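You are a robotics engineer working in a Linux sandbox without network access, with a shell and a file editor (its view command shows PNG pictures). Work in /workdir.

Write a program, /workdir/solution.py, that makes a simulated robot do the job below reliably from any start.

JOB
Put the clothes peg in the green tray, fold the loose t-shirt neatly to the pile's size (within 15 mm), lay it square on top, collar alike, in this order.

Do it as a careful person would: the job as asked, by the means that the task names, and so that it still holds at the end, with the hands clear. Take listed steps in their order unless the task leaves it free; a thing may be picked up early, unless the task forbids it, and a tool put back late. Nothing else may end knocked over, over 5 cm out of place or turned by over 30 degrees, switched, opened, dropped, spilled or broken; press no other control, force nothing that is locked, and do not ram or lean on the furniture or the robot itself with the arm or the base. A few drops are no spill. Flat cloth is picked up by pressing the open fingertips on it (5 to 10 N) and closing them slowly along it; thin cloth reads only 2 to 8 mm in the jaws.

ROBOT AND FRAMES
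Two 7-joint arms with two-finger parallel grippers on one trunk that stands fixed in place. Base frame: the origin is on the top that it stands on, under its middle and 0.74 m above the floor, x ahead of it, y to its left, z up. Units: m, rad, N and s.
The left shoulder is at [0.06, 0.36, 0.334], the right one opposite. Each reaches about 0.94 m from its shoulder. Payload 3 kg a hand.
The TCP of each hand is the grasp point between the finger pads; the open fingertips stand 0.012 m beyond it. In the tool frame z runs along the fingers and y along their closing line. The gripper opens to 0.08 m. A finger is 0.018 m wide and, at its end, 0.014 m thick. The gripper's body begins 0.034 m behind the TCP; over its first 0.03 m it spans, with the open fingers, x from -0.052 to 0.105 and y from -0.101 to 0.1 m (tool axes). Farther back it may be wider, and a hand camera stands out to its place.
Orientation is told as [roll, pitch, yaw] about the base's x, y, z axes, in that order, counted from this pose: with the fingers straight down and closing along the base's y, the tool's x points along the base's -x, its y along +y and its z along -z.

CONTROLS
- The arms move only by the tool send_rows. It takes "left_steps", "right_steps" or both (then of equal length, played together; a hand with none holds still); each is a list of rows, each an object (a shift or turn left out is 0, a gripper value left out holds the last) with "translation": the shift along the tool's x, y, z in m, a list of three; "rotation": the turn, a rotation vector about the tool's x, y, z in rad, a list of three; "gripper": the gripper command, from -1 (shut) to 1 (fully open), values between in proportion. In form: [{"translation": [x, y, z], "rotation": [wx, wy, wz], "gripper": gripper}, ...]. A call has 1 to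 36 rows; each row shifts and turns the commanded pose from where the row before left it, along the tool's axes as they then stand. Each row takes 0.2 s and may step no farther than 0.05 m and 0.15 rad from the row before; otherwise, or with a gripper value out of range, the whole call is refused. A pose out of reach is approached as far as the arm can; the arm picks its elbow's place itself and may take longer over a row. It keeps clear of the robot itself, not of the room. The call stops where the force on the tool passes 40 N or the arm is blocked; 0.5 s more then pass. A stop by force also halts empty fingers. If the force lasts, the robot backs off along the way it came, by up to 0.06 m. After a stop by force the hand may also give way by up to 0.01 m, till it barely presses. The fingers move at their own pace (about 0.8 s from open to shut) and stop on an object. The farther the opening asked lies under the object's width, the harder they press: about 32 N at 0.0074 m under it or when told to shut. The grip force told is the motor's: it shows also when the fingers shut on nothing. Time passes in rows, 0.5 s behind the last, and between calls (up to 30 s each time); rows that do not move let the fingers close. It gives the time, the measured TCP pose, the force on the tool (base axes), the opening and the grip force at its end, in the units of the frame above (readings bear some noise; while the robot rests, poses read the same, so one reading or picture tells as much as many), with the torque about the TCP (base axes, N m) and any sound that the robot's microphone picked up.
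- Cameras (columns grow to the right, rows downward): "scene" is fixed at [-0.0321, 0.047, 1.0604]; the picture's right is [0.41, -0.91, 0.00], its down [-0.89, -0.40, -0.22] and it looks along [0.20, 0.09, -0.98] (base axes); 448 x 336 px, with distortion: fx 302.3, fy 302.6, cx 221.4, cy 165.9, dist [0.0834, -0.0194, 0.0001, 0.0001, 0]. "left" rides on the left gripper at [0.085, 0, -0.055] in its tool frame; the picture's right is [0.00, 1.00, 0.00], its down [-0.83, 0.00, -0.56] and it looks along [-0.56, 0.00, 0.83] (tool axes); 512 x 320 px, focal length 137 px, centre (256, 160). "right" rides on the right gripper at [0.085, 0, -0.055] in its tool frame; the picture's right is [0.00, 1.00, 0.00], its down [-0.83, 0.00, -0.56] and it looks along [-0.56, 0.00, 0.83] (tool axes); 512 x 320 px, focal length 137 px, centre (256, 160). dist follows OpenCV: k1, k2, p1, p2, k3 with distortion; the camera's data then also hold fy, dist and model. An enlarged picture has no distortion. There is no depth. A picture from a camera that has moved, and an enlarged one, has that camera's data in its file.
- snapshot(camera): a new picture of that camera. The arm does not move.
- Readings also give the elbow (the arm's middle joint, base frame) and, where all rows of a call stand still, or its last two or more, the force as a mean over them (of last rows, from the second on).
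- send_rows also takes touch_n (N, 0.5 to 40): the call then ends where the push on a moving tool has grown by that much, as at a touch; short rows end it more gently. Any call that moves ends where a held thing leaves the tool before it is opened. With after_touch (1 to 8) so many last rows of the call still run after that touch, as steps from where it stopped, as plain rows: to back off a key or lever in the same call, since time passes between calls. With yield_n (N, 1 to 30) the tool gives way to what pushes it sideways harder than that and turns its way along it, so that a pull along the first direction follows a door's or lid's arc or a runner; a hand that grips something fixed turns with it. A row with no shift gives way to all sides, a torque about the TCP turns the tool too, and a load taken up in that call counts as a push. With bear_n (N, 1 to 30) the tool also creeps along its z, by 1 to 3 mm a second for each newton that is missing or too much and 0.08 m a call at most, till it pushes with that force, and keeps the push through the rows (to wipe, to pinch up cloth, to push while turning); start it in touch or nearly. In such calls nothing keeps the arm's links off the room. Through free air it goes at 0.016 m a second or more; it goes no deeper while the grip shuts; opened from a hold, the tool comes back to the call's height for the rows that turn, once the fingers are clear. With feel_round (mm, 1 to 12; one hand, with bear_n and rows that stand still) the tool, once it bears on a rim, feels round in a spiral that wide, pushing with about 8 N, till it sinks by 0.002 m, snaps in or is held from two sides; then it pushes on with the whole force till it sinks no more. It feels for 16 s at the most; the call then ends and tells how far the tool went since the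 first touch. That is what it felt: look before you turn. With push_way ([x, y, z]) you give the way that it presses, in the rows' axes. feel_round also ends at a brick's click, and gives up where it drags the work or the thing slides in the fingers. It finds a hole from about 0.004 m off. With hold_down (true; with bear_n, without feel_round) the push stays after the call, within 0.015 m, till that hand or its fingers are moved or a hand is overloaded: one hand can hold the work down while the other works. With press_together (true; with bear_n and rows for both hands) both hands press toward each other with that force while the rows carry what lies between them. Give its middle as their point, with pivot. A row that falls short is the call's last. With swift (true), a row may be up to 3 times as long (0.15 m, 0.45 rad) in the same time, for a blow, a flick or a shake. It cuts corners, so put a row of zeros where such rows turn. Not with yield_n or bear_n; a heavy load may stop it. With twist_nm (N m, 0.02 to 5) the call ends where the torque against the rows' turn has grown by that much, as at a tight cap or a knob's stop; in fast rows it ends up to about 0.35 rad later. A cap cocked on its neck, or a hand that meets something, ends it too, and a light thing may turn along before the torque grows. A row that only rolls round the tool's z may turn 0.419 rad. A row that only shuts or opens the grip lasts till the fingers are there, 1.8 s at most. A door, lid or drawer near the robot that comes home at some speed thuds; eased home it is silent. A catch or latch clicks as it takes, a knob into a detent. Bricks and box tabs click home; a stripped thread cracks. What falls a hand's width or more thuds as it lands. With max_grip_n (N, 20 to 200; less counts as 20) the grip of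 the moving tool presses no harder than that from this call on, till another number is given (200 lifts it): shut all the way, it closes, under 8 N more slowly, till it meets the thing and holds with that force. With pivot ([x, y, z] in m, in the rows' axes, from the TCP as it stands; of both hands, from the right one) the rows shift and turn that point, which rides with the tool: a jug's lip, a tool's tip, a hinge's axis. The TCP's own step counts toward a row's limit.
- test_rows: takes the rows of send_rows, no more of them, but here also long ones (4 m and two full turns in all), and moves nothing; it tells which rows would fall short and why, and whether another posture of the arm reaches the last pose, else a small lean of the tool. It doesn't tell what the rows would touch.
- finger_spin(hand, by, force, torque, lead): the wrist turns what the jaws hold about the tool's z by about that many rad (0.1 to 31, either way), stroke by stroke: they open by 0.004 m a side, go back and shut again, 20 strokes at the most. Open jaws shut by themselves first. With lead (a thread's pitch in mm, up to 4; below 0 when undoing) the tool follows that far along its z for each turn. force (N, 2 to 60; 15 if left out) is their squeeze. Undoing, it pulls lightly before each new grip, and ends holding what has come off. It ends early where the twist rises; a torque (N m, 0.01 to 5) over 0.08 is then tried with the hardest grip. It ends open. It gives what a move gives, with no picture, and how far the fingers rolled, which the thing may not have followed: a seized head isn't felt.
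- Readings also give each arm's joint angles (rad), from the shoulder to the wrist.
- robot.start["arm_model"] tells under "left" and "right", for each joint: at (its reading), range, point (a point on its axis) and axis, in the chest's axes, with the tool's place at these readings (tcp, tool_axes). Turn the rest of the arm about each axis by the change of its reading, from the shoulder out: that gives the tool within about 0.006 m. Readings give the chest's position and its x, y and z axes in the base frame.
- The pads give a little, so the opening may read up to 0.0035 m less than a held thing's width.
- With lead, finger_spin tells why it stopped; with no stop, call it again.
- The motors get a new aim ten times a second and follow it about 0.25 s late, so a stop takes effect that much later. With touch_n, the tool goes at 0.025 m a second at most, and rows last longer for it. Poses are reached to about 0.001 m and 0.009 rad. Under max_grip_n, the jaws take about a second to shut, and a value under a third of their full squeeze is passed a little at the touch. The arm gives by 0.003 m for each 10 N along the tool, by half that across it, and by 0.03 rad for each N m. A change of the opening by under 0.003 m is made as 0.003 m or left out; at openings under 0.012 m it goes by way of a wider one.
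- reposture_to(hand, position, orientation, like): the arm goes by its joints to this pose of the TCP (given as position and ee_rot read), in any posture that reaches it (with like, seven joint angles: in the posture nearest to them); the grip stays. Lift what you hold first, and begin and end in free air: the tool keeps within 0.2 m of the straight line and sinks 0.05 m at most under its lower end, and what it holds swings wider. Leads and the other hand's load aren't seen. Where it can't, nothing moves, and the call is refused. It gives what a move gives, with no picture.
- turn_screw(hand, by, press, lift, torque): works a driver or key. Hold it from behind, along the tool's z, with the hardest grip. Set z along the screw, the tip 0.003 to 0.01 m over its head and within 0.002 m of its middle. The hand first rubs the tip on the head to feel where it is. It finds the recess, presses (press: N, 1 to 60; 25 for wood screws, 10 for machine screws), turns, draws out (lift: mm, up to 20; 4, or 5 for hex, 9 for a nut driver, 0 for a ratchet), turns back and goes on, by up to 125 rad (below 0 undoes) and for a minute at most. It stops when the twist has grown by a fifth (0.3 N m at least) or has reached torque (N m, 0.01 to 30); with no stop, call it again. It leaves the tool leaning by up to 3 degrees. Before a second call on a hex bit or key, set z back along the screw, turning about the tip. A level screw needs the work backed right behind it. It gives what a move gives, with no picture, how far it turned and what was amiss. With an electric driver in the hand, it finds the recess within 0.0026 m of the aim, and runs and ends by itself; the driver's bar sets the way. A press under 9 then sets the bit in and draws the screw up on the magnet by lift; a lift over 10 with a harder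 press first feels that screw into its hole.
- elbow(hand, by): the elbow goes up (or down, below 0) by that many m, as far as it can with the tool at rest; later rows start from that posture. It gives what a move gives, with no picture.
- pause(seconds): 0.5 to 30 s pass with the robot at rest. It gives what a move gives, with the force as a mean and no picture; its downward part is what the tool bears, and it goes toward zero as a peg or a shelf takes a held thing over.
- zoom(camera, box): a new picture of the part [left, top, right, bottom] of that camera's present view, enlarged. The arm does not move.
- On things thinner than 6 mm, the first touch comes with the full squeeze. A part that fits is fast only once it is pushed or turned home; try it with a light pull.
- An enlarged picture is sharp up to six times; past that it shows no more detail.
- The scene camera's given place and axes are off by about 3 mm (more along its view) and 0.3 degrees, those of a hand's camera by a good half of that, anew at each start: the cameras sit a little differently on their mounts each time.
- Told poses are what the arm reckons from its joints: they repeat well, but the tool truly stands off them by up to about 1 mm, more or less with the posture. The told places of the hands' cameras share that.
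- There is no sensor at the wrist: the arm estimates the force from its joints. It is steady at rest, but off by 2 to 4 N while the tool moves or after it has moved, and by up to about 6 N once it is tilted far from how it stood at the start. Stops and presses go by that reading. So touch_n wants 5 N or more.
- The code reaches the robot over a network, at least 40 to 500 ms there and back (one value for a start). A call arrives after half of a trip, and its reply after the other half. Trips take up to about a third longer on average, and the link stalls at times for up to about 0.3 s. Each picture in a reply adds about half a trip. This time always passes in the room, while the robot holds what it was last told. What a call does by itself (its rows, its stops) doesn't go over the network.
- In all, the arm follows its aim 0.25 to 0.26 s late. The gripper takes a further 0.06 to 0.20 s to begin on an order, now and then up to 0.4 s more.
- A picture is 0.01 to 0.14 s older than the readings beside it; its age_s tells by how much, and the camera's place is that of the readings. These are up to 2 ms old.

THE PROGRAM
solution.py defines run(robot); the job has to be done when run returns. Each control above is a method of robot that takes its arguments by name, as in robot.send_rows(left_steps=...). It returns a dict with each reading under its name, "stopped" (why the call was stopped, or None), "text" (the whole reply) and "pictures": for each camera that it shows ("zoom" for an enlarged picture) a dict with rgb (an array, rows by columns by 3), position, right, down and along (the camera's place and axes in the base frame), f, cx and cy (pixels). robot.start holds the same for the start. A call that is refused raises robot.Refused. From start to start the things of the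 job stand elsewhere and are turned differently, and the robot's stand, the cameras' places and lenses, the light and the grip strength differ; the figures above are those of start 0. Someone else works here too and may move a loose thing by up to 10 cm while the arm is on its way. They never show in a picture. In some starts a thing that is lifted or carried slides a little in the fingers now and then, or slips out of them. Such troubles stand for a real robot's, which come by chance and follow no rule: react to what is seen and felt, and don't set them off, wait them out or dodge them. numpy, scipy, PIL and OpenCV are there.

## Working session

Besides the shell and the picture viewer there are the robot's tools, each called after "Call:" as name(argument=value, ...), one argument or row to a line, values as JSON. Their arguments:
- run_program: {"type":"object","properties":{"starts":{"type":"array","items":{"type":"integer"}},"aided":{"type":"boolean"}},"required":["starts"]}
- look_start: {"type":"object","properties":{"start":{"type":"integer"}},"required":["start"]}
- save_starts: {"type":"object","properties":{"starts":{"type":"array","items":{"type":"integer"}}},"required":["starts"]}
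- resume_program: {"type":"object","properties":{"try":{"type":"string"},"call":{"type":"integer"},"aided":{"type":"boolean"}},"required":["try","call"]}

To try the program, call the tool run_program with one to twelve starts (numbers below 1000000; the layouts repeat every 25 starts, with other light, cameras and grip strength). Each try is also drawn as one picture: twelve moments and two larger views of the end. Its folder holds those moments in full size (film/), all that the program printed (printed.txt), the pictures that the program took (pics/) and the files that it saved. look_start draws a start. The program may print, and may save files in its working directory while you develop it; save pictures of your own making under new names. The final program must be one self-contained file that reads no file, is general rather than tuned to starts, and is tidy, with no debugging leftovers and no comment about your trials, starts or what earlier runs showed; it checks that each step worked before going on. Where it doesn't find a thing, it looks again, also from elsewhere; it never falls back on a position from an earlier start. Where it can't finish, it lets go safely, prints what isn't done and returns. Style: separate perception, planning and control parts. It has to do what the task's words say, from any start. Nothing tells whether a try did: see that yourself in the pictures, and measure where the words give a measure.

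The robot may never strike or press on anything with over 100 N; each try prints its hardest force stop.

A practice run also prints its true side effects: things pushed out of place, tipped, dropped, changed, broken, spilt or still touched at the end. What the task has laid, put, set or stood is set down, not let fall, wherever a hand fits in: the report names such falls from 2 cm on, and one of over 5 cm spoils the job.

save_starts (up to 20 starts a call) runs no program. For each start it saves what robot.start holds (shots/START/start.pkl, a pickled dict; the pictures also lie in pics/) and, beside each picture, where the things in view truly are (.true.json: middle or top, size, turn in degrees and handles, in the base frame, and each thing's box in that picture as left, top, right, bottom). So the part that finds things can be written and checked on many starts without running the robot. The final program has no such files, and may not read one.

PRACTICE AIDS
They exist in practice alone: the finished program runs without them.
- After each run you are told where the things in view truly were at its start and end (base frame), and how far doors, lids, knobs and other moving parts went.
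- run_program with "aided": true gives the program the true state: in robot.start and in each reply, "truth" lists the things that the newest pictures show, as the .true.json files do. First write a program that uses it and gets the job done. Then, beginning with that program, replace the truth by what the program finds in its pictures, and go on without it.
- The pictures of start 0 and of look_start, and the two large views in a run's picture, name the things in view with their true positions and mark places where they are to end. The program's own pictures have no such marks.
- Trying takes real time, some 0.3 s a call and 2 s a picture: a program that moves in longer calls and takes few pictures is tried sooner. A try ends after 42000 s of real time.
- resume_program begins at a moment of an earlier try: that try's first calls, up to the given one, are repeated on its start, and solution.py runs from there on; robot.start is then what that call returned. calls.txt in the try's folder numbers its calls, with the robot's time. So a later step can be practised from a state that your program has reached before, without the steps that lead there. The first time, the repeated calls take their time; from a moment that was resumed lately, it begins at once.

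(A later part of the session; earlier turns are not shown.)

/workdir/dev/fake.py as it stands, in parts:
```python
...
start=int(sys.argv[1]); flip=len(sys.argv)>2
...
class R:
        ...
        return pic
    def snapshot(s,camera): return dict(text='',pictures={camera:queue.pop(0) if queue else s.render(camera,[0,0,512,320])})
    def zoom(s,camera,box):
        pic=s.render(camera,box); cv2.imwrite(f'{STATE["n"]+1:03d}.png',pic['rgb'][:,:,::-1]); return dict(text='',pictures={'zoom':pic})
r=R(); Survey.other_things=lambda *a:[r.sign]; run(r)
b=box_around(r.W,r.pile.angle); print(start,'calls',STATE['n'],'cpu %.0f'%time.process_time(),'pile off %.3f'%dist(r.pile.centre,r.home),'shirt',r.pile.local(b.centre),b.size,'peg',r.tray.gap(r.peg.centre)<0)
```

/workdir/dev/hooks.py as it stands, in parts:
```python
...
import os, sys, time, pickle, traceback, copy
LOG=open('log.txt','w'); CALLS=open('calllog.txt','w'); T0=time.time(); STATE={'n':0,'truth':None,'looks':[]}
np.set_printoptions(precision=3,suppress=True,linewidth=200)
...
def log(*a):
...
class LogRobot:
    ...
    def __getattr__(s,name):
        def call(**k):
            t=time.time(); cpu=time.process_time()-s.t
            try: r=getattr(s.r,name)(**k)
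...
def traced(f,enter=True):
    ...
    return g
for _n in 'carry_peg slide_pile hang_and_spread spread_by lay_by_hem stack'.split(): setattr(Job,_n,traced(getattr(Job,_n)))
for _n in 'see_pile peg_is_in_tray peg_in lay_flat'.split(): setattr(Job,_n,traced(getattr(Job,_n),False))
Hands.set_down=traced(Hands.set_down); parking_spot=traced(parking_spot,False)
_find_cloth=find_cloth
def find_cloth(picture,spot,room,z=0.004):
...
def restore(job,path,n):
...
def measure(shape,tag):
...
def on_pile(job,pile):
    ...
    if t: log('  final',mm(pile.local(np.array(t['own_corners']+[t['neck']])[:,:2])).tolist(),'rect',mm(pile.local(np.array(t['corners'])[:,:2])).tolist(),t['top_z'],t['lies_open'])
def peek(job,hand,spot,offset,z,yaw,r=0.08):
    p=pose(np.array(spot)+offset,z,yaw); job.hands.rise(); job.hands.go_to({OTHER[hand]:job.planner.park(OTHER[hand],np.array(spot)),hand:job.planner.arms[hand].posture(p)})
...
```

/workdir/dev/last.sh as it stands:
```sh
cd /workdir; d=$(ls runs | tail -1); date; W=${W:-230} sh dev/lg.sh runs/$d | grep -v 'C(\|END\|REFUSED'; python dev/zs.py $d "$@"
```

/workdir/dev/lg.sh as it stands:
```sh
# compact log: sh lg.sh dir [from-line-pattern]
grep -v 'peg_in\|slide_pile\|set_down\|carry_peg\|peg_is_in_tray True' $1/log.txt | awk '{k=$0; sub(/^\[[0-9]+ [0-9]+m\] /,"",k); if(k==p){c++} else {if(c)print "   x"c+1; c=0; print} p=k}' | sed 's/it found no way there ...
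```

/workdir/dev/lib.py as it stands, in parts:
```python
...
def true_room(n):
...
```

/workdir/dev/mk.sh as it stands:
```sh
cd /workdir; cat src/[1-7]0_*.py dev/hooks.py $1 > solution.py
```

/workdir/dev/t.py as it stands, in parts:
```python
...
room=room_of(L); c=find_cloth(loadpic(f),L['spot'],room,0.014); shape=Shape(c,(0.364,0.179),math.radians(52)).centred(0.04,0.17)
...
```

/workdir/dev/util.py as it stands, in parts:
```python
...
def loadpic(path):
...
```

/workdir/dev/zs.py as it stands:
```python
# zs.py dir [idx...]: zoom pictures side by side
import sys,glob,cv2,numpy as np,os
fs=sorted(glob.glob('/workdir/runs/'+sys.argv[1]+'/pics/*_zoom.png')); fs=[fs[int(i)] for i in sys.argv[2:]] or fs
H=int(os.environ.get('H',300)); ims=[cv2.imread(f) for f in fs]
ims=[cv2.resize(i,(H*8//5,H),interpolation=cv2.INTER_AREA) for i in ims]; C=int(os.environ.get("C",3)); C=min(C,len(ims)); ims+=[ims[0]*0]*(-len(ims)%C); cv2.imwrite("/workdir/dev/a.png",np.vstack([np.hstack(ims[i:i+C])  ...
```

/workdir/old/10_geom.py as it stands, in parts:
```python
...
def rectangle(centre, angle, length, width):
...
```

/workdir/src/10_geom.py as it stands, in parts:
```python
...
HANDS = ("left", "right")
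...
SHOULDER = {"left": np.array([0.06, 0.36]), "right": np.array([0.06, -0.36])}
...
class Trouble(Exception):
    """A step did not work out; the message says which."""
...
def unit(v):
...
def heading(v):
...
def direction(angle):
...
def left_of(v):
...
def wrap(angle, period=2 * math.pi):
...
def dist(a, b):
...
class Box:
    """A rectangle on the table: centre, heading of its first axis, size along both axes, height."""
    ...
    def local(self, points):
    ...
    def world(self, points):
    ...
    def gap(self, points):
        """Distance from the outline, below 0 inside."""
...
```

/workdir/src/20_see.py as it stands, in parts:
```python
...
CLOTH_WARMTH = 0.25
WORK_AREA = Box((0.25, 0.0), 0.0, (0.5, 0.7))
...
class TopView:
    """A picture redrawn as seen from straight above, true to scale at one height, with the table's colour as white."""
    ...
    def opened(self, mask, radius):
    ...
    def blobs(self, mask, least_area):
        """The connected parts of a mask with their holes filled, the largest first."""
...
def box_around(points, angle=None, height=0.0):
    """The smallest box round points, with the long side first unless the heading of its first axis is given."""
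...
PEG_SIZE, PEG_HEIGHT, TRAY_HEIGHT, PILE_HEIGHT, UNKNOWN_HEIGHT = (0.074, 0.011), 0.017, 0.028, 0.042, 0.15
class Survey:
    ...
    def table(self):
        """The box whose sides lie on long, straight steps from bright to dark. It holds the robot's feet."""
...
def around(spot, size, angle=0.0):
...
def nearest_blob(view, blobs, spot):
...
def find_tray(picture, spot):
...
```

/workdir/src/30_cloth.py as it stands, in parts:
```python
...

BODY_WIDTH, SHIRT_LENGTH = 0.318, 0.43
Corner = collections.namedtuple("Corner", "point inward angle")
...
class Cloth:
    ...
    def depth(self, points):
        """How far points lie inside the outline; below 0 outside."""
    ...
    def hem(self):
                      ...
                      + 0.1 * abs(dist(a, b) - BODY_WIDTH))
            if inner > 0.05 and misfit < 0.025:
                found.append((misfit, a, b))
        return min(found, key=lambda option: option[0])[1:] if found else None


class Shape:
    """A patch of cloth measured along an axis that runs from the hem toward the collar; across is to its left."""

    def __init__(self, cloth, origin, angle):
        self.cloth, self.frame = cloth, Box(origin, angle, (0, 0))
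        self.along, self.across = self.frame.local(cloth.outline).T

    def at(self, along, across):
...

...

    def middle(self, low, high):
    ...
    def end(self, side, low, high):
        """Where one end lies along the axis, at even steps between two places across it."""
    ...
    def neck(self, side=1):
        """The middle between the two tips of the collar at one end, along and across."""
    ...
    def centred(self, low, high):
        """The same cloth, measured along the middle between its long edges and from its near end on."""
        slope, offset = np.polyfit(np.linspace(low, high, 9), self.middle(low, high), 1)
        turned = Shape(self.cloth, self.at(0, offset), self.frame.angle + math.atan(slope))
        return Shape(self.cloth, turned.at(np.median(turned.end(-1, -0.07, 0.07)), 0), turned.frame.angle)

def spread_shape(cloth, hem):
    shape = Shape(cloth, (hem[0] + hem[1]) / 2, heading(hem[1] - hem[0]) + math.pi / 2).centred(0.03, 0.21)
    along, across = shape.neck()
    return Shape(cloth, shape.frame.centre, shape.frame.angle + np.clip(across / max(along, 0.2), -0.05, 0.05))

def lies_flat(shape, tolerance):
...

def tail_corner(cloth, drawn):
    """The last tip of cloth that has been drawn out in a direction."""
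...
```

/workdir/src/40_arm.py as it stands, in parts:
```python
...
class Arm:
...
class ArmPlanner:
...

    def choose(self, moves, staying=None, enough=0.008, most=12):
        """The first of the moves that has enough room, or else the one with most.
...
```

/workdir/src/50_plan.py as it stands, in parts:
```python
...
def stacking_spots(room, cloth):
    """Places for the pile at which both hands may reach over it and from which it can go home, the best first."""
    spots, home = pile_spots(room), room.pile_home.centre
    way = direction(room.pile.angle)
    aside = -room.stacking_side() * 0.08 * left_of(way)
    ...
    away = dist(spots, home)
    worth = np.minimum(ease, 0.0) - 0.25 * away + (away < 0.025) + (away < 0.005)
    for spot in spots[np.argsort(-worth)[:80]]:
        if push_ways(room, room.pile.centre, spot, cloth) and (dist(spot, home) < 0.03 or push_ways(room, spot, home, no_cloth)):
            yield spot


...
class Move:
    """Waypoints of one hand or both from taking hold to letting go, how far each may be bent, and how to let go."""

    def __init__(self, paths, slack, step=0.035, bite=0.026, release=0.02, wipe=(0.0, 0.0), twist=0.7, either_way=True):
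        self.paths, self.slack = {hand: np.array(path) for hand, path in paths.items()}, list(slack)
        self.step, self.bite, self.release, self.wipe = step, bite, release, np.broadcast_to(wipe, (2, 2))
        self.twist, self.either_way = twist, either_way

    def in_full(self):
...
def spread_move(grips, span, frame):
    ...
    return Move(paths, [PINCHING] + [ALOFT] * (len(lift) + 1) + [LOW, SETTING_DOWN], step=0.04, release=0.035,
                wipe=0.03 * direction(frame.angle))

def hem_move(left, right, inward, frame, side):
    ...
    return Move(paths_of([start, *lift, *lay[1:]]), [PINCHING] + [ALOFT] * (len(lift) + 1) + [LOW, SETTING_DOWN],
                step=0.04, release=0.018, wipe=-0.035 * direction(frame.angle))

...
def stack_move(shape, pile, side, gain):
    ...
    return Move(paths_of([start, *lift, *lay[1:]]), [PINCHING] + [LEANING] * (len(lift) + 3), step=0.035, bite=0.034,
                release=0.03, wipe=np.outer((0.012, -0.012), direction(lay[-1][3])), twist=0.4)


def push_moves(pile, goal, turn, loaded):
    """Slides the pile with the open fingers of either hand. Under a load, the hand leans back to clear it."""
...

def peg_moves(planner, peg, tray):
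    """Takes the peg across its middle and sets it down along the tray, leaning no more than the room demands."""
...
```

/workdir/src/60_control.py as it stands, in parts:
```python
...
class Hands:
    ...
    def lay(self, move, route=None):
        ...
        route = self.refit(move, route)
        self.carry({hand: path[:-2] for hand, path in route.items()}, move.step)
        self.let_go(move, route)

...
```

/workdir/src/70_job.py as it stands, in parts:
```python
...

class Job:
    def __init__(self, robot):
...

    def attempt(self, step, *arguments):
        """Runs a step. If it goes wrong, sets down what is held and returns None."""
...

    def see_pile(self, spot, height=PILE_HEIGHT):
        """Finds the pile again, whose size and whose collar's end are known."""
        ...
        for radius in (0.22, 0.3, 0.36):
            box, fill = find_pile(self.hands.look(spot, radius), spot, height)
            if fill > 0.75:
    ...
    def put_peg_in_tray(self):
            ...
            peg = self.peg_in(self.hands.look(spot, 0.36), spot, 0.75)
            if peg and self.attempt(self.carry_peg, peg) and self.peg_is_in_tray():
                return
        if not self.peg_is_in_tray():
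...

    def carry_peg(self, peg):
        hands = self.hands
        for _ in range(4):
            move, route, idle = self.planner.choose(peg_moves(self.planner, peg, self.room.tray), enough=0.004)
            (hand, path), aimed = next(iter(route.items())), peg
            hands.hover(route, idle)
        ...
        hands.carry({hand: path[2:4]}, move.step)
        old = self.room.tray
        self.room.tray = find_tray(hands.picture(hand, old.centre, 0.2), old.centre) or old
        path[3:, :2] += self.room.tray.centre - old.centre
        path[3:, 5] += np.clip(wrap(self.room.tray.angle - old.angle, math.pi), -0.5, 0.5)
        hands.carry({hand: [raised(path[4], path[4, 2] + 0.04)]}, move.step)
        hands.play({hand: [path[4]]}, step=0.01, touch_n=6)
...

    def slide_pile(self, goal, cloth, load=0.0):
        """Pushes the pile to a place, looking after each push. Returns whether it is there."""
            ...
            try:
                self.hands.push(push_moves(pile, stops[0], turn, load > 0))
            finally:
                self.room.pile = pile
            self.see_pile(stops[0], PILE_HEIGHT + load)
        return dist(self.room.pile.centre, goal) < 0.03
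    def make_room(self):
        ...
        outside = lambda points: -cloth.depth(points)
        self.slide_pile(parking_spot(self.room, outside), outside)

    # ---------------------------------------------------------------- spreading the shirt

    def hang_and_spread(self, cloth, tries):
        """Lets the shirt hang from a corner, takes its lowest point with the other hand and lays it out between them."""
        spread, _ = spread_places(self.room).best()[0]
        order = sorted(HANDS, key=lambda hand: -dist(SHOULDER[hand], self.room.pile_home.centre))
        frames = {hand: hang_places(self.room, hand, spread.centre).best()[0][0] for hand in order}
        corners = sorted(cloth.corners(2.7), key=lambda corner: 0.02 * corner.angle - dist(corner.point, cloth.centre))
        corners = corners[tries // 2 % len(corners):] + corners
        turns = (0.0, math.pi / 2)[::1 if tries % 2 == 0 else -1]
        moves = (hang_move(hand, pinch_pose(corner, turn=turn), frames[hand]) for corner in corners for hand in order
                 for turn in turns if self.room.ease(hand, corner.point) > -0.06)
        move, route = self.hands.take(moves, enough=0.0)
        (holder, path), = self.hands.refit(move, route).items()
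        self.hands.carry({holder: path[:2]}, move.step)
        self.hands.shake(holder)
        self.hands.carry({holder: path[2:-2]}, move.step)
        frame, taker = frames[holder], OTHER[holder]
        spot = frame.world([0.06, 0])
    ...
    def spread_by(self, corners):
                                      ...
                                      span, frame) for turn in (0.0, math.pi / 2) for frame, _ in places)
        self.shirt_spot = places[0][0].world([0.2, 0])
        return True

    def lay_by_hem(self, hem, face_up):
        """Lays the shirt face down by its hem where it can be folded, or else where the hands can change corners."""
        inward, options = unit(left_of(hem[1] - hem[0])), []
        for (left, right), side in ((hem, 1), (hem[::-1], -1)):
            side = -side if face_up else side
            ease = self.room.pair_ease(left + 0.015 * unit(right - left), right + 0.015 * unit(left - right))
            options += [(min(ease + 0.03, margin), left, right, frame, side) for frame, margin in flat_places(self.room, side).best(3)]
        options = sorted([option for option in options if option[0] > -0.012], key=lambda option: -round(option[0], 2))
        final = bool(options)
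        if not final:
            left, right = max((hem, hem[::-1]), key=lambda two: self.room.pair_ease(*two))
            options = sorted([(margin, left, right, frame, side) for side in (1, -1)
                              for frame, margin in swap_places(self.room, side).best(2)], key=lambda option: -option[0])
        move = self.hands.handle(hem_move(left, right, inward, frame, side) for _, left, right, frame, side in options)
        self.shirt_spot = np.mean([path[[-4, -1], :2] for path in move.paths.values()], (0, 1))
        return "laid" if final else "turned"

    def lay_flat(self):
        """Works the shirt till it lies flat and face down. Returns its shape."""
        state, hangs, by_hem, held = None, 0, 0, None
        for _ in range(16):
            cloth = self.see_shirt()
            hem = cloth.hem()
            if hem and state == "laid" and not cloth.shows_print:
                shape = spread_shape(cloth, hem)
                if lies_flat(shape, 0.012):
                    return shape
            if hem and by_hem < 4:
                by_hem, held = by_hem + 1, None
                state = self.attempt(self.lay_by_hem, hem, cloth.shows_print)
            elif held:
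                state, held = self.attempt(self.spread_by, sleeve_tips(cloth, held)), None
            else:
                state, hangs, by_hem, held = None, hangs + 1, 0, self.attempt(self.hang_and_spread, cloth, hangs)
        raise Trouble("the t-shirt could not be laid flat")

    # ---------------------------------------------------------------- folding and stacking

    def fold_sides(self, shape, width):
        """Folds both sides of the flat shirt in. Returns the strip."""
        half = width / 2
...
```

```bash
cd /workdir/dev; python t.py | sed -n 6,11p; cat > x1.py <<'E'
def experiment(job):
    restore(job,'/workdir/runs/044_start13',154)
    shape=Shape(job.see_shirt(0.2,0.014),(0.364,0.179),math.radians(52)).centred(0.04,0.17); measure(shape,'pack')
    pile=job.room.pile=Box((0.671,0.382),math.radians(154),(0.229,0.189),0.042)
    job.hands.handle(3*[stack_move(shape,pile,job.room.stacking_side(),0.016)])
    on_pile(job,pile)
    peek(job,'left',pile.centre,[-0.17,-0.12],0.16,0.6,0.17)
E
sh mk.sh dev/x1.py
```

```text
0.0046348184833122676 arms@1/11:0.005 1.4914133548736572
0.0043826275589171505 l.limit@1/11:0.004 arms@1/11:0.007 1.517038345336914
0.009056657681706437  1.530214548110962
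0.008714826750964664  1.0822312831878662
0.008200194801794267  0.9372131824493408
0.01010890158962233  0.6641085147857666
```

Call:
resume_program(
  try="044_start13",
  call=150,
  aided=true,
)

```text
start 13: the program ran to its end; ended at 391 s after 22 calls; force stops 0; side effects: none; picture: runs/046_start13/film.png
truly, at the start (base frame, m): clothes peg middle [0.12, 0.08, 0.007], turned -98.0 degrees; green tray top [0.399, 0.535, 0.004], turned 166.0 degrees; orange t-shirt middle [0.35, 0.151, 0.022], its own corners (two of the hem, then the upper outer ends) [[0.403, 0.135, 0.003], [0.343, 0.149, 0.002], [0.367, 0.219, 0.001], [0.306, 0.036, 0.002]], the middle of its top edge [0.292, 0.155, 0.002], 22% lying open; green tray middle [0.399, 0.535, 0.014], turned 76.0 degrees; price sign middle [0.362, 0.727, 0.067], turned 45.0 degrees; folded orange t-shirt middle [0.661, 0.374, 0.031], turned 66.0 degrees; folded orange t-shirt middle [0.653, 0.384, 0.01], turned 63.0 degrees
truly, at the end (base frame, m): clothes peg middle [0.393, 0.535, 0.011], turned -94.0 degrees; green tray top [0.399, 0.535, 0.004], turned 166.0 degrees; orange t-shirt middle [0.686, 0.381, 0.055], its own corners (two of the hem, then the upper outer ends) [[0.582, 0.372, 0.046], [0.657, 0.484, 0.048], [0.671, 0.413, 0.059], [0.65, 0.359, 0.049]], the middle of its top edge [0.572, 0.428, 0.043], 30% lying open; folded orange t-shirt middle [0.672, 0.383, 0.031], turned 63.0 degrees; folded orange t-shirt middle [0.657, 0.389, 0.01], turned 63.0 degrees; green tray middle [0.399, 0.535, 0.014], turned 76.0 degrees
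```

```bash
cd /workdir; H=400 C=2 sh dev/last.sh
```

```text
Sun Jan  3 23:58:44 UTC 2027
[156 0m] pack Shape(Box([.364 .18 ],51,[. .])) neck [211 8] ends [ 5 1 0 -1 -1] [207 212 197 201 202] edges [95 93 93 93 93 92 91 90 90] [-95 -94 -93 -93 -93 -92 -91 -91 -90]
[156 0m] truth [[215, -34], [205, 34], [93, 16], [101, -35], [203, 6]] rect [[2, 87], [8, -89], [208, -78], [196, 92]] .04 .26
[156 0m] choose [.005, .001, .007] 3 {L: ([.31, .243], [.797, .427]), R: ([.438, .141], [.713, .255])}
[161 1m] shut {L: .0068, R: .0058}
[170 6m] final [[76, 48], [57, -86], [14, -28], [9, 30], [109, 2]] rect [[95, 92], [-102, 90], [-107, -87], [102, -98]] .079 .3
```

View /workdir/dev/a.png

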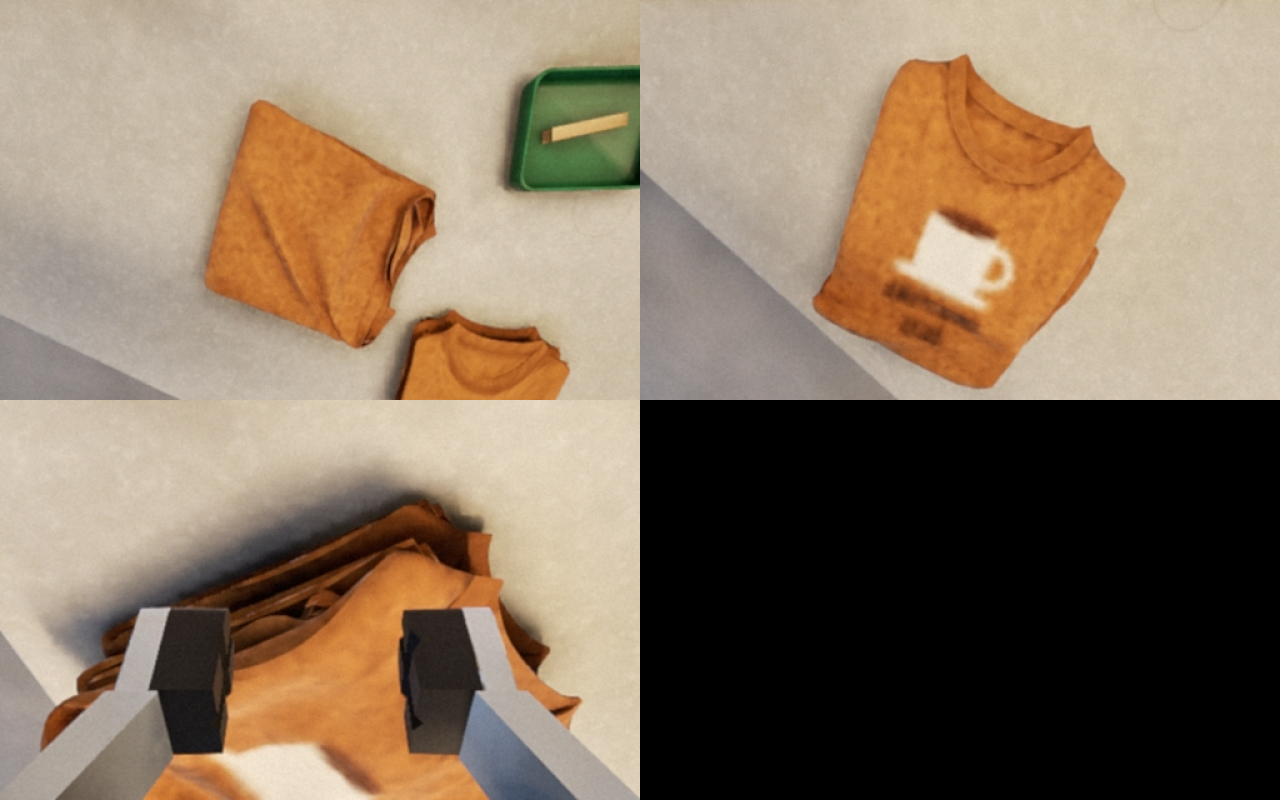

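```bash
cd /workdir/dev; cat > t.py <<'E'
from lib import *
fs=sorted(glob.glob('/workdir/runs/046_start13/pics/*_zoom.png')); print(fs, os.listdir('/workdir/runs/046_start13'))
pile=Box((0.672,0.383),math.radians(153),(0.229,0.189),0.042)
ims=[]
for f,z,pl in ((fs[1],0.058,pile),('/workdir/shots/13/pics/000_scene.png',0.04,Box((0.661,0.374),math.radians(156),(0.229,0.189))),('/workdir/shots/0/pics/000_right.png',0.04,true_room(0).pile)):
    p=loadpic(f); v=TopView(p,around(pl.centre,0.34,pl.angle),z,0.001); print(p['position'])
    im=np.clip(v.tint*190,0,255).astype('u1')[:,:,::-1].copy(); cv2.rectangle(im,(170-94,170-114),(170+94,170+114),(255,0,0),1); ims.append(im)
cv2.imwrite('a.png',np.hstack([i[:340,:340] for i in ims]))
E
python t.py
```

```text
['/workdir/runs/046_start13/pics/190_zoom.png', '/workdir/runs/046_start13/pics/206_zoom.png', '/workdir/runs/046_start13/pics/209_zoom.png'] ['log.txt', 'film', 'calls.txt', 'solution.py', 'calllog.txt', 'printed.txt', 'pics', 'looks.pkl', 'film.png']
[0.6402, 0.3813, 0.3654]
[0.2146, 0.059, 1.0967]
[0.4696, 0.0781, 0.334]
```

View /workdir/dev/a.png

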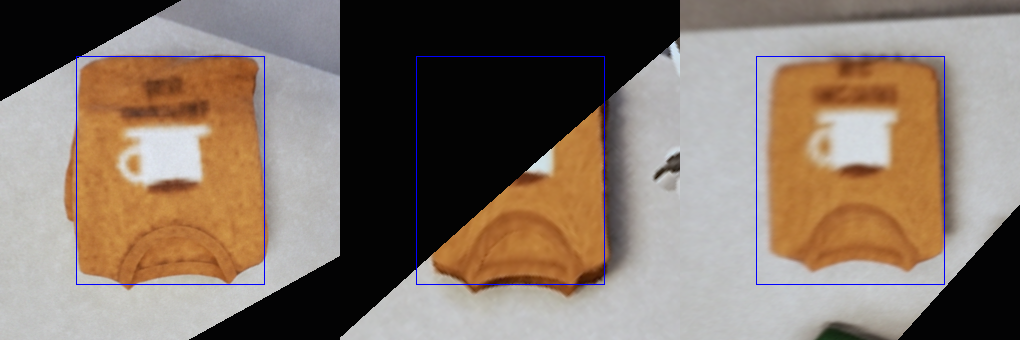

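```bash
cd /workdir; python - <<'E'
def sub(p,pairs):
    s=open(p).read()
    for a,b in pairs:
        assert s.count(a)==1,(p,a,s.count(a)); s=s.replace(a,b)
    open(p,'w').write(s)
open('dev/ed.py','w').write('''def sub(p,*pairs):
    p='/workdir/'+p; s=open(p).read()
    for a,b in zip(pairs[::2],pairs[1::2]):
        assert s.count(a)==1,(p,a,s.count(a)); s=s.replace(a,b)
    open(p,'w').write(s)
def between(p,a,b,new):
    p='/workdir/'+p; s=open(p).read(); assert s.count(a)==1,(a,s.count(a)); i=s.index(a); j=s.index(b,i+1) if b else len(s)
    open(p,'w').write(s[:i]+new+s[j:])
''')
E
cd dev; python - <<'E'
from ed import *
sub('src/30_cloth.py',
'''    """A patch of cloth measured along an axis that runs from the hem toward the collar; across is to its left."""

    def __init__(self, cloth, origin, angle):
        self.cloth, self.frame = cloth, Box(origin, angle, (0, 0))
        self.along, self.across = self.frame.local(cloth.outline).T
''','''    """An outline measured along an axis that runs from the hem toward the collar; across is to its left."""

    def __init__(self, outline, origin, angle):
        self.outline, self.frame = outline, Box(origin, angle, (0, 0))
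        self.along, self.across = self.frame.local(outline).T
''',
'turned = Shape(self.cloth,','turned = Shape(self.outline,',
'return Shape(self.cloth,','return Shape(self.outline,',
'shape = Shape(cloth, (hem[0]','shape = Shape(cloth.outline, (hem[0]',
'return Shape(cloth, shape.frame.centre','return Shape(cloth.outline, shape.frame.centre',
'''            if inner > 0.05 and misfit < 0.025:
''','''            along, across = Box((a + b) / 2, heading(b - a) + math.pi / 2, (0, 0)).local(self.outline).T
            if inner > 0.05 and misfit < 0.025 and self.size > 0.088 and along.max() > 0.28 and np.ptp(across) > 0.35:
''')
sub('src/40_arm.py',
'''    def choose(self, moves''','''    def spare_for(self, moves, part=slice(None)):
        """The room that the best of some two-handed moves leaves over a part of its waypoints."""
        best = -1.0
        for move in moves:
            paths, slack = move.in_full()
            if best < 0.008:
                best = max(best, self.route({}, {hand: path[part] for hand, path in paths.items()}, slack[part], move.twist)[1])
        return best

    def choose(self, moves''')
sub('src/50_plan.py',
'''wipe=(0.0, 0.0), twist=0.7, either_way=True):''','''wipe=(0.0, 0.0), twist=0.7, either_way=True,
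                 landing=0):''',
'''        self.twist, self.either_way = twist, either_way
''','''        self.twist, self.either_way, self.landing = twist, either_way, landing
''',
'''    """Waypoints of one hand or both from taking hold to letting go, how far each may be bent, and how to let go."""
''','''    """Waypoints of one hand or both from taking hold to letting go, how far each may be bent, and how to let go.

    Hanging cloth is left to come to rest before the landing, which is made of so many last waypoints."""
''',
'''                wipe=0.03 * direction(frame.angle))''','''                wipe=0.03 * direction(frame.angle), landing=3)''',
'''wipe=-0.035 * direction(frame.angle))''','''wipe=-0.035 * direction(frame.angle), landing=3)''',
'''direction(lay[-1][3])), twist=0.4)''','''direction(lay[-1][3])), twist=0.4, landing=3)''',
'''def push_moves(pile''','''def ideal_shape(frame, start=0.0, half_width=1.0):
    """The outline that a shirt lying in a frame has once it is folded in to a half width and up to a start."""
    edge = cut(np.r_[SHIRT_EDGE[:8], SHIRT_EDGE[7::-1] * [1, -1], SHIRT_EDGE[:1]], [80] * 16)
    return Shape(frame.world(np.clip(edge, (start, -half_width), (1.0, half_width))), frame.world([start, 0]), frame.angle)


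def folding_places(planner):
    """Frames, each with the left hand's side, in which the arms can lay the shirt, fold it and take it away."""
    room, rated = planner.room, []
    options = [(margin, frame, side) for side in (1, -1) for frame, margin in flat_places(room, side).best(5)]
    for margin, frame, side in sorted(options, key=lambda option: -option[0]):
        flat, corners = ideal_shape(frame), [frame.world([0, sign * side * BODY_WIDTH / 2]) for sign in (1, -1)]
        steps = [([stack_move(ideal_shape(frame, 0.21, 0.09), room.pile, room.stacking_side(), 0.015)], slice(4)),
                 ([hem_move(*corners, direction(frame.angle), frame, side)], slice(-6, None)),
                 (cross_fold_moves(ideal_shape(frame, 0.0, 0.09), 0.217), slice(None)),
                 *[(side_fold_moves(flat, sign, (sign * 0.09,) * 2), slice(None)) for sign in (1, -1)]]
        least = margin + 0.015
        for moves, part in steps:
            least = min(least, planner.spare_for(moves, part)) if least > -0.03 else least
        rated.append((least, frame, side))
        if sum(option[0] > 0.006 for option in rated) == 2:
            break
    rated.sort(key=lambda option: -min(option[0], 0.006))
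    return [option[1:] for option in rated[:3] if option[0] >= min(rated[0][0], 0.0)]


def stacking_spot(planner, package):
    """Where the pile has to stand for both hands to lay the folded shirt on it."""
    room, best = planner.room, (-2.0, None)
    pile, outside = room.pile, box_around(package.outline).gap
    for spot in list(itertools.islice(stacking_spots(room, outside), 25)):
        room.pile = moved(pile, spot)
        spare = planner.spare_for([stack_move(package, room.pile, room.stacking_side(), 0.015)], slice(-6, None))
        best = max(best, (spare, tuple(spot)))
        if spare > (0.003 if dist(spot, pile.centre) < 0.015 else 0.008):
            break
    room.pile = pile
    return np.array(best[1])


def push_moves(pile''',
'''    spots, home = pile_spots(room), room.pile_home.centre
    way''','''    spots, home = np.vstack([room.pile.centre, pile_spots(room)]), room.pile_home.centre
    way''',
'''    worth = np.minimum(ease, 0.0) - 0.25 * away + (away < 0.025) + (away < 0.005)
    for spot in spots[np.argsort(-worth)[:80]]:
        if push_ways(room, room.pile.centre, spot, cloth) and (dist(spot, home) < 0.03 or push_ways(room, spot, home, no_cloth)):
            yield spot
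''','''    worth = np.minimum(ease, -0.03) - 0.25 * away + (away < 0.005)
    yield room.pile.centre
    for spot in spots[np.argsort(-worth)[:150]]:
        if push_ways(room, room.pile.centre, spot, cloth) and (dist(spot, home) < 0.03 or push_ways(room, spot, home, no_cloth)):
            yield spot
''',
'''def peg_moves(planner''','''def handover_place(room, cloth):
    """A free place on the table that both hands reach."""
    spots = area_points(WORK_AREA, 0.02)
    margins = [room.ease(hand, spots) - 0.1 for hand in HANDS] + [
        gap - 0.1 for gap in (-room.table.gap(spots), room.fixed_gap(spots), room.pile.gap(spots), 0.03 - cloth.depth(spots))]
    return Box(spots[np.argmax(np.min(margins, 0))], 0.0, PEG_SIZE)


def peg_moves(planner''')
sub('src/50_plan.py',"np.vstack([room.pile.centre, pile_spots(room)]), room.pile_home.centre","pile_spots(room), room.pile_home.centre",
'''    """Places for the pile at which both hands may reach over it and from which it can go home, the best first."""''',
'''    """The pile's place, then others at which both hands may reach over it and from which it can go home."""''')
sub('src/60_control.py',
'''        self.carry({hand: path[:-2] for hand, path in route.items()}, move.step)
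        self.let_go''','''        self.carry({hand: path[:-2 - move.landing] for hand, path in route.items()}, move.step)
        if move.landing:
            self.call("pause", seconds=0.5)
            self.carry({hand: path[-2 - move.landing:-2] for hand, path in route.items()}, move.step)
        self.let_go''')
between('src/70_job.py','class Job:','    def attempt','''LOAD_HEIGHT = 0.03


class Job:
    def __init__(self, robot):
        chest = np.array(robot.start["chest position"])
        self.planner = ArmPlanner({hand: Arm(hand, robot.start["arm_model"][hand], chest) for hand in HANDS}, None)
        self.robot, self.hands = robot, Hands(robot, self.planner)
        self.undone = ["put the peg in the tray", "fold the t-shirt neatly and lay it on the pile"]
        self.shirt_spot = self.work_spot = self.folding_places = None
        self.load, self.hangs = 0.0, 0

    @property
    def room(self):
        return self.planner.room

    def do(self):
        self.survey()
        self.put_peg_in_tray()
        del self.undone[0]
        for tolerance in (0.012, 0.013, 0.015, 0.025):
            if self.load:
                self.attempt(self.take_off_pile)
            self.make_room()
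            if self.attempt(self.fold_and_stack, self.lay_flat(), tolerance):
                del self.undone[0]
                return
        raise Trouble("the t-shirt did not come out neat")

''')
sub('src/70_job.py',
'''            if peg and self.attempt(self.carry_peg, peg) and self.peg_is_in_tray():
''','''            if peg and self.attempt(self.move_peg, peg) and self.peg_is_in_tray():
''',
'''    def carry_peg(self, peg):
        hands = self.hands
        for _ in range(4):
            move, route, idle = self.planner.choose(peg_moves(self.planner, peg, self.room.tray), enough=0.004)
''','''    def move_peg(self, peg):
        """Carries the peg to the tray or, if no hand reaches both, to where the other hand can take it over."""
        try:
            return self.carry_peg(peg, self.room.tray)
        except NoRoom:
            self.carry_peg(peg, handover_place(self.room, self.see_shirt()))
            return False

    def carry_peg(self, peg, place):
        hands = self.hands
        for _ in range(4):
            move, route, idle = self.planner.choose(peg_moves(self.planner, peg, place), enough=0.004)
''',
'''        old = self.room.tray
        self.room.tray = find_tray(hands.picture(hand, old.centre, 0.2), old.centre) or old
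        path[3:, :2] += self.room.tray.centre - old.centre
        path[3:, 5] += np.clip(wrap(self.room.tray.angle - old.angle, math.pi), -0.5, 0.5)
''','''        if place is self.room.tray:
            self.room.tray = find_tray(hands.picture(hand, place.centre, 0.2), place.centre) or place
            path[3:, :2] += self.room.tray.centre - place.centre
            path[3:, 5] += np.clip(wrap(self.room.tray.angle - place.angle, math.pi), -0.5, 0.5)
''',
'''    def slide_pile(self, goal, cloth, load=0.0):''','''    def slide_pile(self, goal, cloth):''',
'turn, load > 0))','turn, self.load > 0))',
'self.see_pile(stops[0], PILE_HEIGHT + load)','self.see_pile(stops[0])',
'def see_pile(self, spot, height=PILE_HEIGHT):','def see_pile(self, spot):',
'spot, radius), spot, height)','spot, radius), spot, PILE_HEIGHT + self.load)',
'''        self.slide_pile(parking_spot(self.room, outside), outside)
''','''        self.attempt(self.slide_pile, parking_spot(self.room, outside), outside)
        self.folding_places = folding_places(self.planner)

    def check_pile(self):
        """Looks where the pile is. If somebody has moved it, it belongs there from now on."""
        old = self.room.pile
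        self.see_pile(old.centre)
        if dist(self.room.pile.centre, old.centre) > 0.04 > dist(old.centre, self.room.pile_home.centre):
            self.room.pile_home = self.room.pile

    def return_pile(self):
        home = self.room.pile_home.centre
        return dist(self.room.pile.centre, home) < 0.03 or self.slide_pile(home, no_cloth)
''',
'''    def hang_and_spread(self, cloth, tries):''','''    def hang_frames(self, near):
        order = sorted(HANDS, key=lambda hand: -dist(SHOULDER[hand], self.room.pile_home.centre))
        return {hand: hang_places(self.room, hand, near).best()[0][0] for hand in order}

    def hang(self, moves):
        """Lifts the shirt with one hand, shakes it out and lets its end trail on the table. Returns that hand."""
        move, route = self.hands.take(moves, enough=0.0)
        (holder, path), = self.hands.refit(move, route).items()
        self.hands.carry({holder: path[:2]}, move.step)
        self.hands.shake(holder)
        self.hands.carry({holder: path[2:-2]}, move.step)
        return holder

    def take_off_pile(self):
        pile = self.room.pile
        grip = pose(pile.world([0.06, 0.06]), pile.height + PINCH_HEIGHT, pile.angle)
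        self.hang(hang_move(hand, grip, frame) for hand, frame in self.hang_frames(self.work_spot).items())
        self.load, self.shirt_spot = 0.0, self.work_spot
        self.hands.set_down(self.work_spot)

    def hang_and_spread(self, cloth):''',
'''        order = sorted(HANDS, key=lambda hand: -dist(SHOULDER[hand], self.room.pile_home.centre))
        frames = {hand: hang_places(self.room, hand, spread.centre).best()[0][0] for hand in order}
''','''        frames, tries, self.hangs = self.hang_frames(spread.centre), self.hangs, self.hangs + 1
''',
'''        moves = (hang_move(hand, pinch_pose(corner, turn=turn), frames[hand]) for corner in corners for hand in order
                 for turn in turns if self.room.ease(hand, corner.point) > -0.06)
        move, route = self.hands.take(moves, enough=0.0)
        (holder, path), = self.hands.refit(move, route).items()
        self.hands.carry({holder: path[:2]}, move.step)
        self.hands.shake(holder)
        self.hands.carry({holder: path[2:-2]}, move.step)
''','''        holder = self.hang(hang_move(hand, pinch_pose(corner, turn=turn), frames[hand]) for corner in corners
                           for hand in frames for turn in turns if self.room.ease(hand, corner.point) > -0.06)
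''',
'''        self.shirt_spot = places[0][0].world([0.2, 0])
        return True
''','''        self.shirt_spot = places[0][0].world([0.2, 0])
        return "spread"
''')
between('src/70_job.py','    def lay_by_hem',None,'''    def lay_by_hem(self, hem, face_up):
        """Lays the shirt face down by its hem where it can be folded, or else where the hands can change corners."""
        inward, face = unit(left_of(hem[1] - hem[0])), -1 if face_up else 1
        try:
            done, (move, route) = "laid", self.hands.take(
                hem_move(*hem[::side * face], inward, frame, side) for frame, side in self.folding_places)
        except NoRoom:
            left, right = max((hem, hem[::-1]), key=lambda two: self.room.pair_ease(*two))
            options = sorted([(margin, frame, side) for side in (1, -1) for frame, margin in swap_places(self.room, side).best(3)],
                             key=lambda option: -option[0])
            done, (move, route) = "turned", self.hands.take(hem_move(left, right, inward, *option[1:]) for option in options)
        self.hands.lay(move, route)
        self.shirt_spot = np.mean([path[[-4, -1], :2] for path in move.paths.values()], (0, 1))
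        return done

    def lay_flat(self):
        """Works the shirt till it lies flat and face down. Returns its shape."""
        done, held = [], None
        for _ in range(20):
            cloth = self.see_shirt()
            hem = cloth.hem()
            shape = hem and spread_shape(cloth, hem)
            if hem and done[-1:] == ["laid"] and not cloth.shows_print and lies_flat(shape, 0.012):
                return shape
            if hem and len(done) < 8 and done[-2:] != ["laid", "laid"]:
                done.append(self.attempt(self.lay_by_hem, hem, cloth.shows_print))
            elif hem and len(done) < 6:
                done.append(self.attempt(self.spread_by, outer_corners(cloth, shape)))
            elif held and not done:
                done.append(self.attempt(self.spread_by, sleeve_tips(cloth, held)))
            else:
                done, held = [], self.attempt(self.hang_and_spread, cloth)
        raise Trouble("the t-shirt could not be laid flat")

    # ---------------------------------------------------------------- folding and stacking

    def see_shape(self, shape, middle, radius, z):
        """Looks at the shirt, now round that place in the frame of an earlier shape, and measures it in that frame."""
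        self.shirt_spot = shape.at(*middle)
        return Shape(self.see_shirt(radius, z).outline, shape.frame.centre, shape.frame.angle)

    def fold_sides(self, flat, width):
        """Folds both sides of the flat shirt in, a little more at the hem. Returns the strip."""
        lines = width / 2 - np.array([0.007, 0.0])
        self.hands.handle(side_fold_moves(flat, 1, lines))
        shape = self.see_shape(flat, (SHIRT_LENGTH / 2, -0.04), 0.28, 0.004)
        misses = np.array([shape.edge(1, *part).mean() for part in ((0.03, 0.12), (0.27, 0.36))]) - lines
        if np.abs(misses).max() > 0.025:
            raise Trouble("the first side was not folded in straight")
        self.hands.handle(side_fold_moves(shape, -1, 0.7 * misses - lines))
        return self.see_shape(flat, (SHIRT_LENGTH / 2, 0), 0.26, 0.008).centred(0.03, 0.36)

    def fold_across(self, strip, length):
        """Folds the strip in two. Returns the package, measured from its fold."""
        self.hands.handle(cross_fold_moves(strip, length))
        return self.see_shape(strip, (0.32, 0), 0.2, 0.014).centred(0.25, 0.38)

    def fold_and_stack(self, flat, tolerance):
        length, width = np.minimum(self.room.pile.size, LARGEST_FOLD)
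        strip = self.fold_sides(flat, width - 0.008)
        if strip_fault(strip, width) > tolerance:
            raise Trouble("the sides were not folded in neatly")
        package = self.fold_across(strip, length - 0.012)
        missing = length - package.frame.local(strip.at(*strip.neck()))[0]
        if package_fault(package, length - missing, width) > tolerance or abs(missing - 0.018) > 0.01 + tolerance:
            raise Trouble("the t-shirt was not folded across neatly")
        self.check_pile()
        self.slide_pile(stacking_spot(self.planner, package), box_around(package.outline).gap)
        self.hands.handle(3 * [stack_move(package, self.room.pile, self.room.stacking_side(), np.clip(missing, 0.008, 0.028))])
        self.load = LOAD_HEIGHT
        return stack_fault(self.hands.look(self.room.pile.centre, 0.22), self.room.pile) < tolerance + 0.003

    def finish(self):
        """Lets go of everything and puts the pile back where it was."""
        if self.work_spot is not None:
            self.hands.set_down(self.work_spot)
            if not any(self.attempt(self.return_pile) for _ in range(2)):
                print("Not done: put the pile back in its place.")


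def run(robot):
    job = Job(robot)
    try:
        job.do()
    except (Trouble, robot.Refused) as trouble:
        print(f"Not done: {', '.join(job.undone)} ({trouble}).")
    job.finish()
''')
sub('src/30_cloth.py',
'BODY_WIDTH, SHIRT_LENGTH = 0.318, 0.43','BODY_WIDTH, SHIRT_LENGTH, LARGEST_FOLD = 0.318, 0.43, (0.231, 0.189)',
'''def tail_corner(''','''def strip_fault(strip, width):
    """By how much (m) a shirt with its sides folded in misses the width, straight edges or a collar in the middle."""
    length, off_middle = strip.neck()
    upper = strip.width(0.22, length - 0.05)
    return max(np.ptp(strip.across) - width, width - 0.004 - upper.mean(), width - 0.012 - upper.min(),
               0.8 * abs(off_middle), 0.5 * abs(length - SHIRT_LENGTH))


def package_fault(package, length, width):
    """By how much (m) a folded shirt is too wide, has its fold askew or has its hem stand out past the collar."""
    return max(np.ptp(package.across) - width - 0.004, 0.7 * np.ptp(package.end(-1, -0.07, 0.07)),
               package.along.max() - length - 0.015)


def stack_fault(picture, pile):
    """By how much (m) the shirt on the pile stands out over its edges or has its print off the middle."""
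    view = TopView(picture, around(pile.centre, 0.5, pile.angle), pile.height + 0.014)
    plain = view.warmth > CLOTH_WARMTH
    blob = nearest_blob(view, view.blobs(view.opened(plain, 0.003), 0.01), pile.centre)
    prints = [] if blob is None else view.blobs(view.opened(blob & ~plain, 0.008), 0.0015)
    if not prints:
        return 1.0
    over = (np.abs(view.local[blob]) - pile.size / 2).max()
    return max(over, 0.7 * abs(view.local[prints[0]][:, 1].mean()))


def outer_corners(cloth, shape):
    """The corners of a laid-out shirt that stand farthest out toward its sleeves."""
    return [max(cloth.corners(2.7), key=lambda corner: shape.frame.local(corner.point) @ [0.45, side]) for side in (1, -1)]


def tail_corner(''')
sub('dev/hooks.py',"'carry_peg slide_pile hang_and_spread spread_by lay_by_hem stack'","'carry_peg slide_pile hang_and_spread spread_by lay_by_hem fold_and_stack take_off_pile'",
"Hands.set_down=traced(Hands.set_down); parking_spot=traced(parking_spot,False)","Hands.set_down=traced(Hands.set_down)\nfor _n in 'parking_spot folding_places stacking_spot strip_fault package_fault stack_fault'.split(): globals()[_n]=traced(globals()[_n],False)",
"def peek(","""_see=Job.see_shape
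def _ss(s,*a):
    r=_see(s,*a)
    try: measure(r,'shape')
    except Exception as e: log('measure',e)
    return r
Job.see_shape=_ss
_sf=stack_fault
def stack_fault(pic,pile):
    t=STATE['truth']; mm=lambda a:(np.array(a)*1000).round().astype(int); STATE['looks'].append({**STATE['looks'][-1],'n':STATE['n'],'truth':t,'stage':'stack','spot':pile.centre,'z':0.056,'boxes':{**STATE['looks'][-1]['boxes'],'pile':vars(pile).copy()}}); pickle.dump(STATE['looks'],open('looks.pkl','wb'))
    if t: log('  final',mm(pile.local(np.array(t['own_corners']+[t['neck']])[:,:2])).tolist(),'rect',mm(pile.local(np.array(t['corners'])[:,:2])).tolist(),t['top_z'],t['lies_open'])
    return _sf(pic,pile)
def peek(""",
"            t=time.time(); cpu=","            if time.time()-T0>60*CAP: raise TimeoutError\n            t=time.time(); cpu=",
"LOG=open(","CAP=100; LOG=open(")
E
sed -i 's/    def snapshot(s,camera)/    def pause(s,seconds): return s.rep()\n    def snapshot(s,camera)/' fake.py
sed -i "s/^r=R(); Survey.other_things=lambda \*a:\[r.sign\]; run(r)/r=R(); Survey.other_things=lambda *a:[r.sign]\nif not real: Survey.table=lambda *a:r.table\nrun(r)/" fake.py
sh mk.sh; time python fake.py 13; sh lg.sh /tmp/fake/999_start13
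```

```text
CRASH
13 calls 70 cpu 16 pile off 0.018 shirt [0.216 0.325] [0.148 0.268] peg True
[28 0m] choose [-.148, .021] 2 {L: ([.122, .081], [.399, .535])}
[35 0m] shut {L: .004}
[51 0m] C([.352 .156],area .031,print False)
[51 0m] < parking_spot [.675 .388]
[51 0m] choose [.06] 1 {L: ([.59, .276], [.604, .29])}
[60 0m] < see_pile Box([.672 .389],156,[.233 .192])
[60 0m] < folding_places ((Box([.215 .025],45,[. .]),1),(Box([ .24 -.012],50,[. .]),1),(Box([.19 .013],40,[. .]),1))
[64 0m] C([.352 .156],area .031,print False)
[64 0m] > HANG
[64 0m] choose [.027] 1 {R: ([.313, .058], [.174, .055])}
[69 0m] shut {R: .004}
[70 0m] Traceback (most recent call last):
 File "<string>", line 1993, in run
 File "<string>", line 1997, in experiment
 File "<string>", line 1585, in do
 File "<string>", line 1946, in g
 File "<string>", line 1844, in lay_flat
 File "<string>", line 1593, in attempt
 File "<string>", line 1946, in g
 File "<string>", line 1786, in hang_and_spread
 File "<string>", line 1768, in hang
 File "<string>", line 1486, in shake
 File "<string>", line 1335, in send
 File "<string>", line 1326, in call
 File "<string>", line 1917, in call
 File "/workdir/dev/fake.py", line 53, in send_rows
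 assert np.linalg.norm(row.get(rotation,[0]))<=.15 and np.linalg.norm(row.get(translation,[0]))<=.05
 ^^^^^^^^^^^^^^^^^^^^^^^^^^^^^^^^^^^^^^^^^^^^^^^^^^^^^^^^^^^^^^^^^^^^^^^^^^^^^^^^^^^^^^^^^^^^^^^^^^
AssertionError

real	0m15.520s
user	0m15.690s
sys	0m0.304s
```

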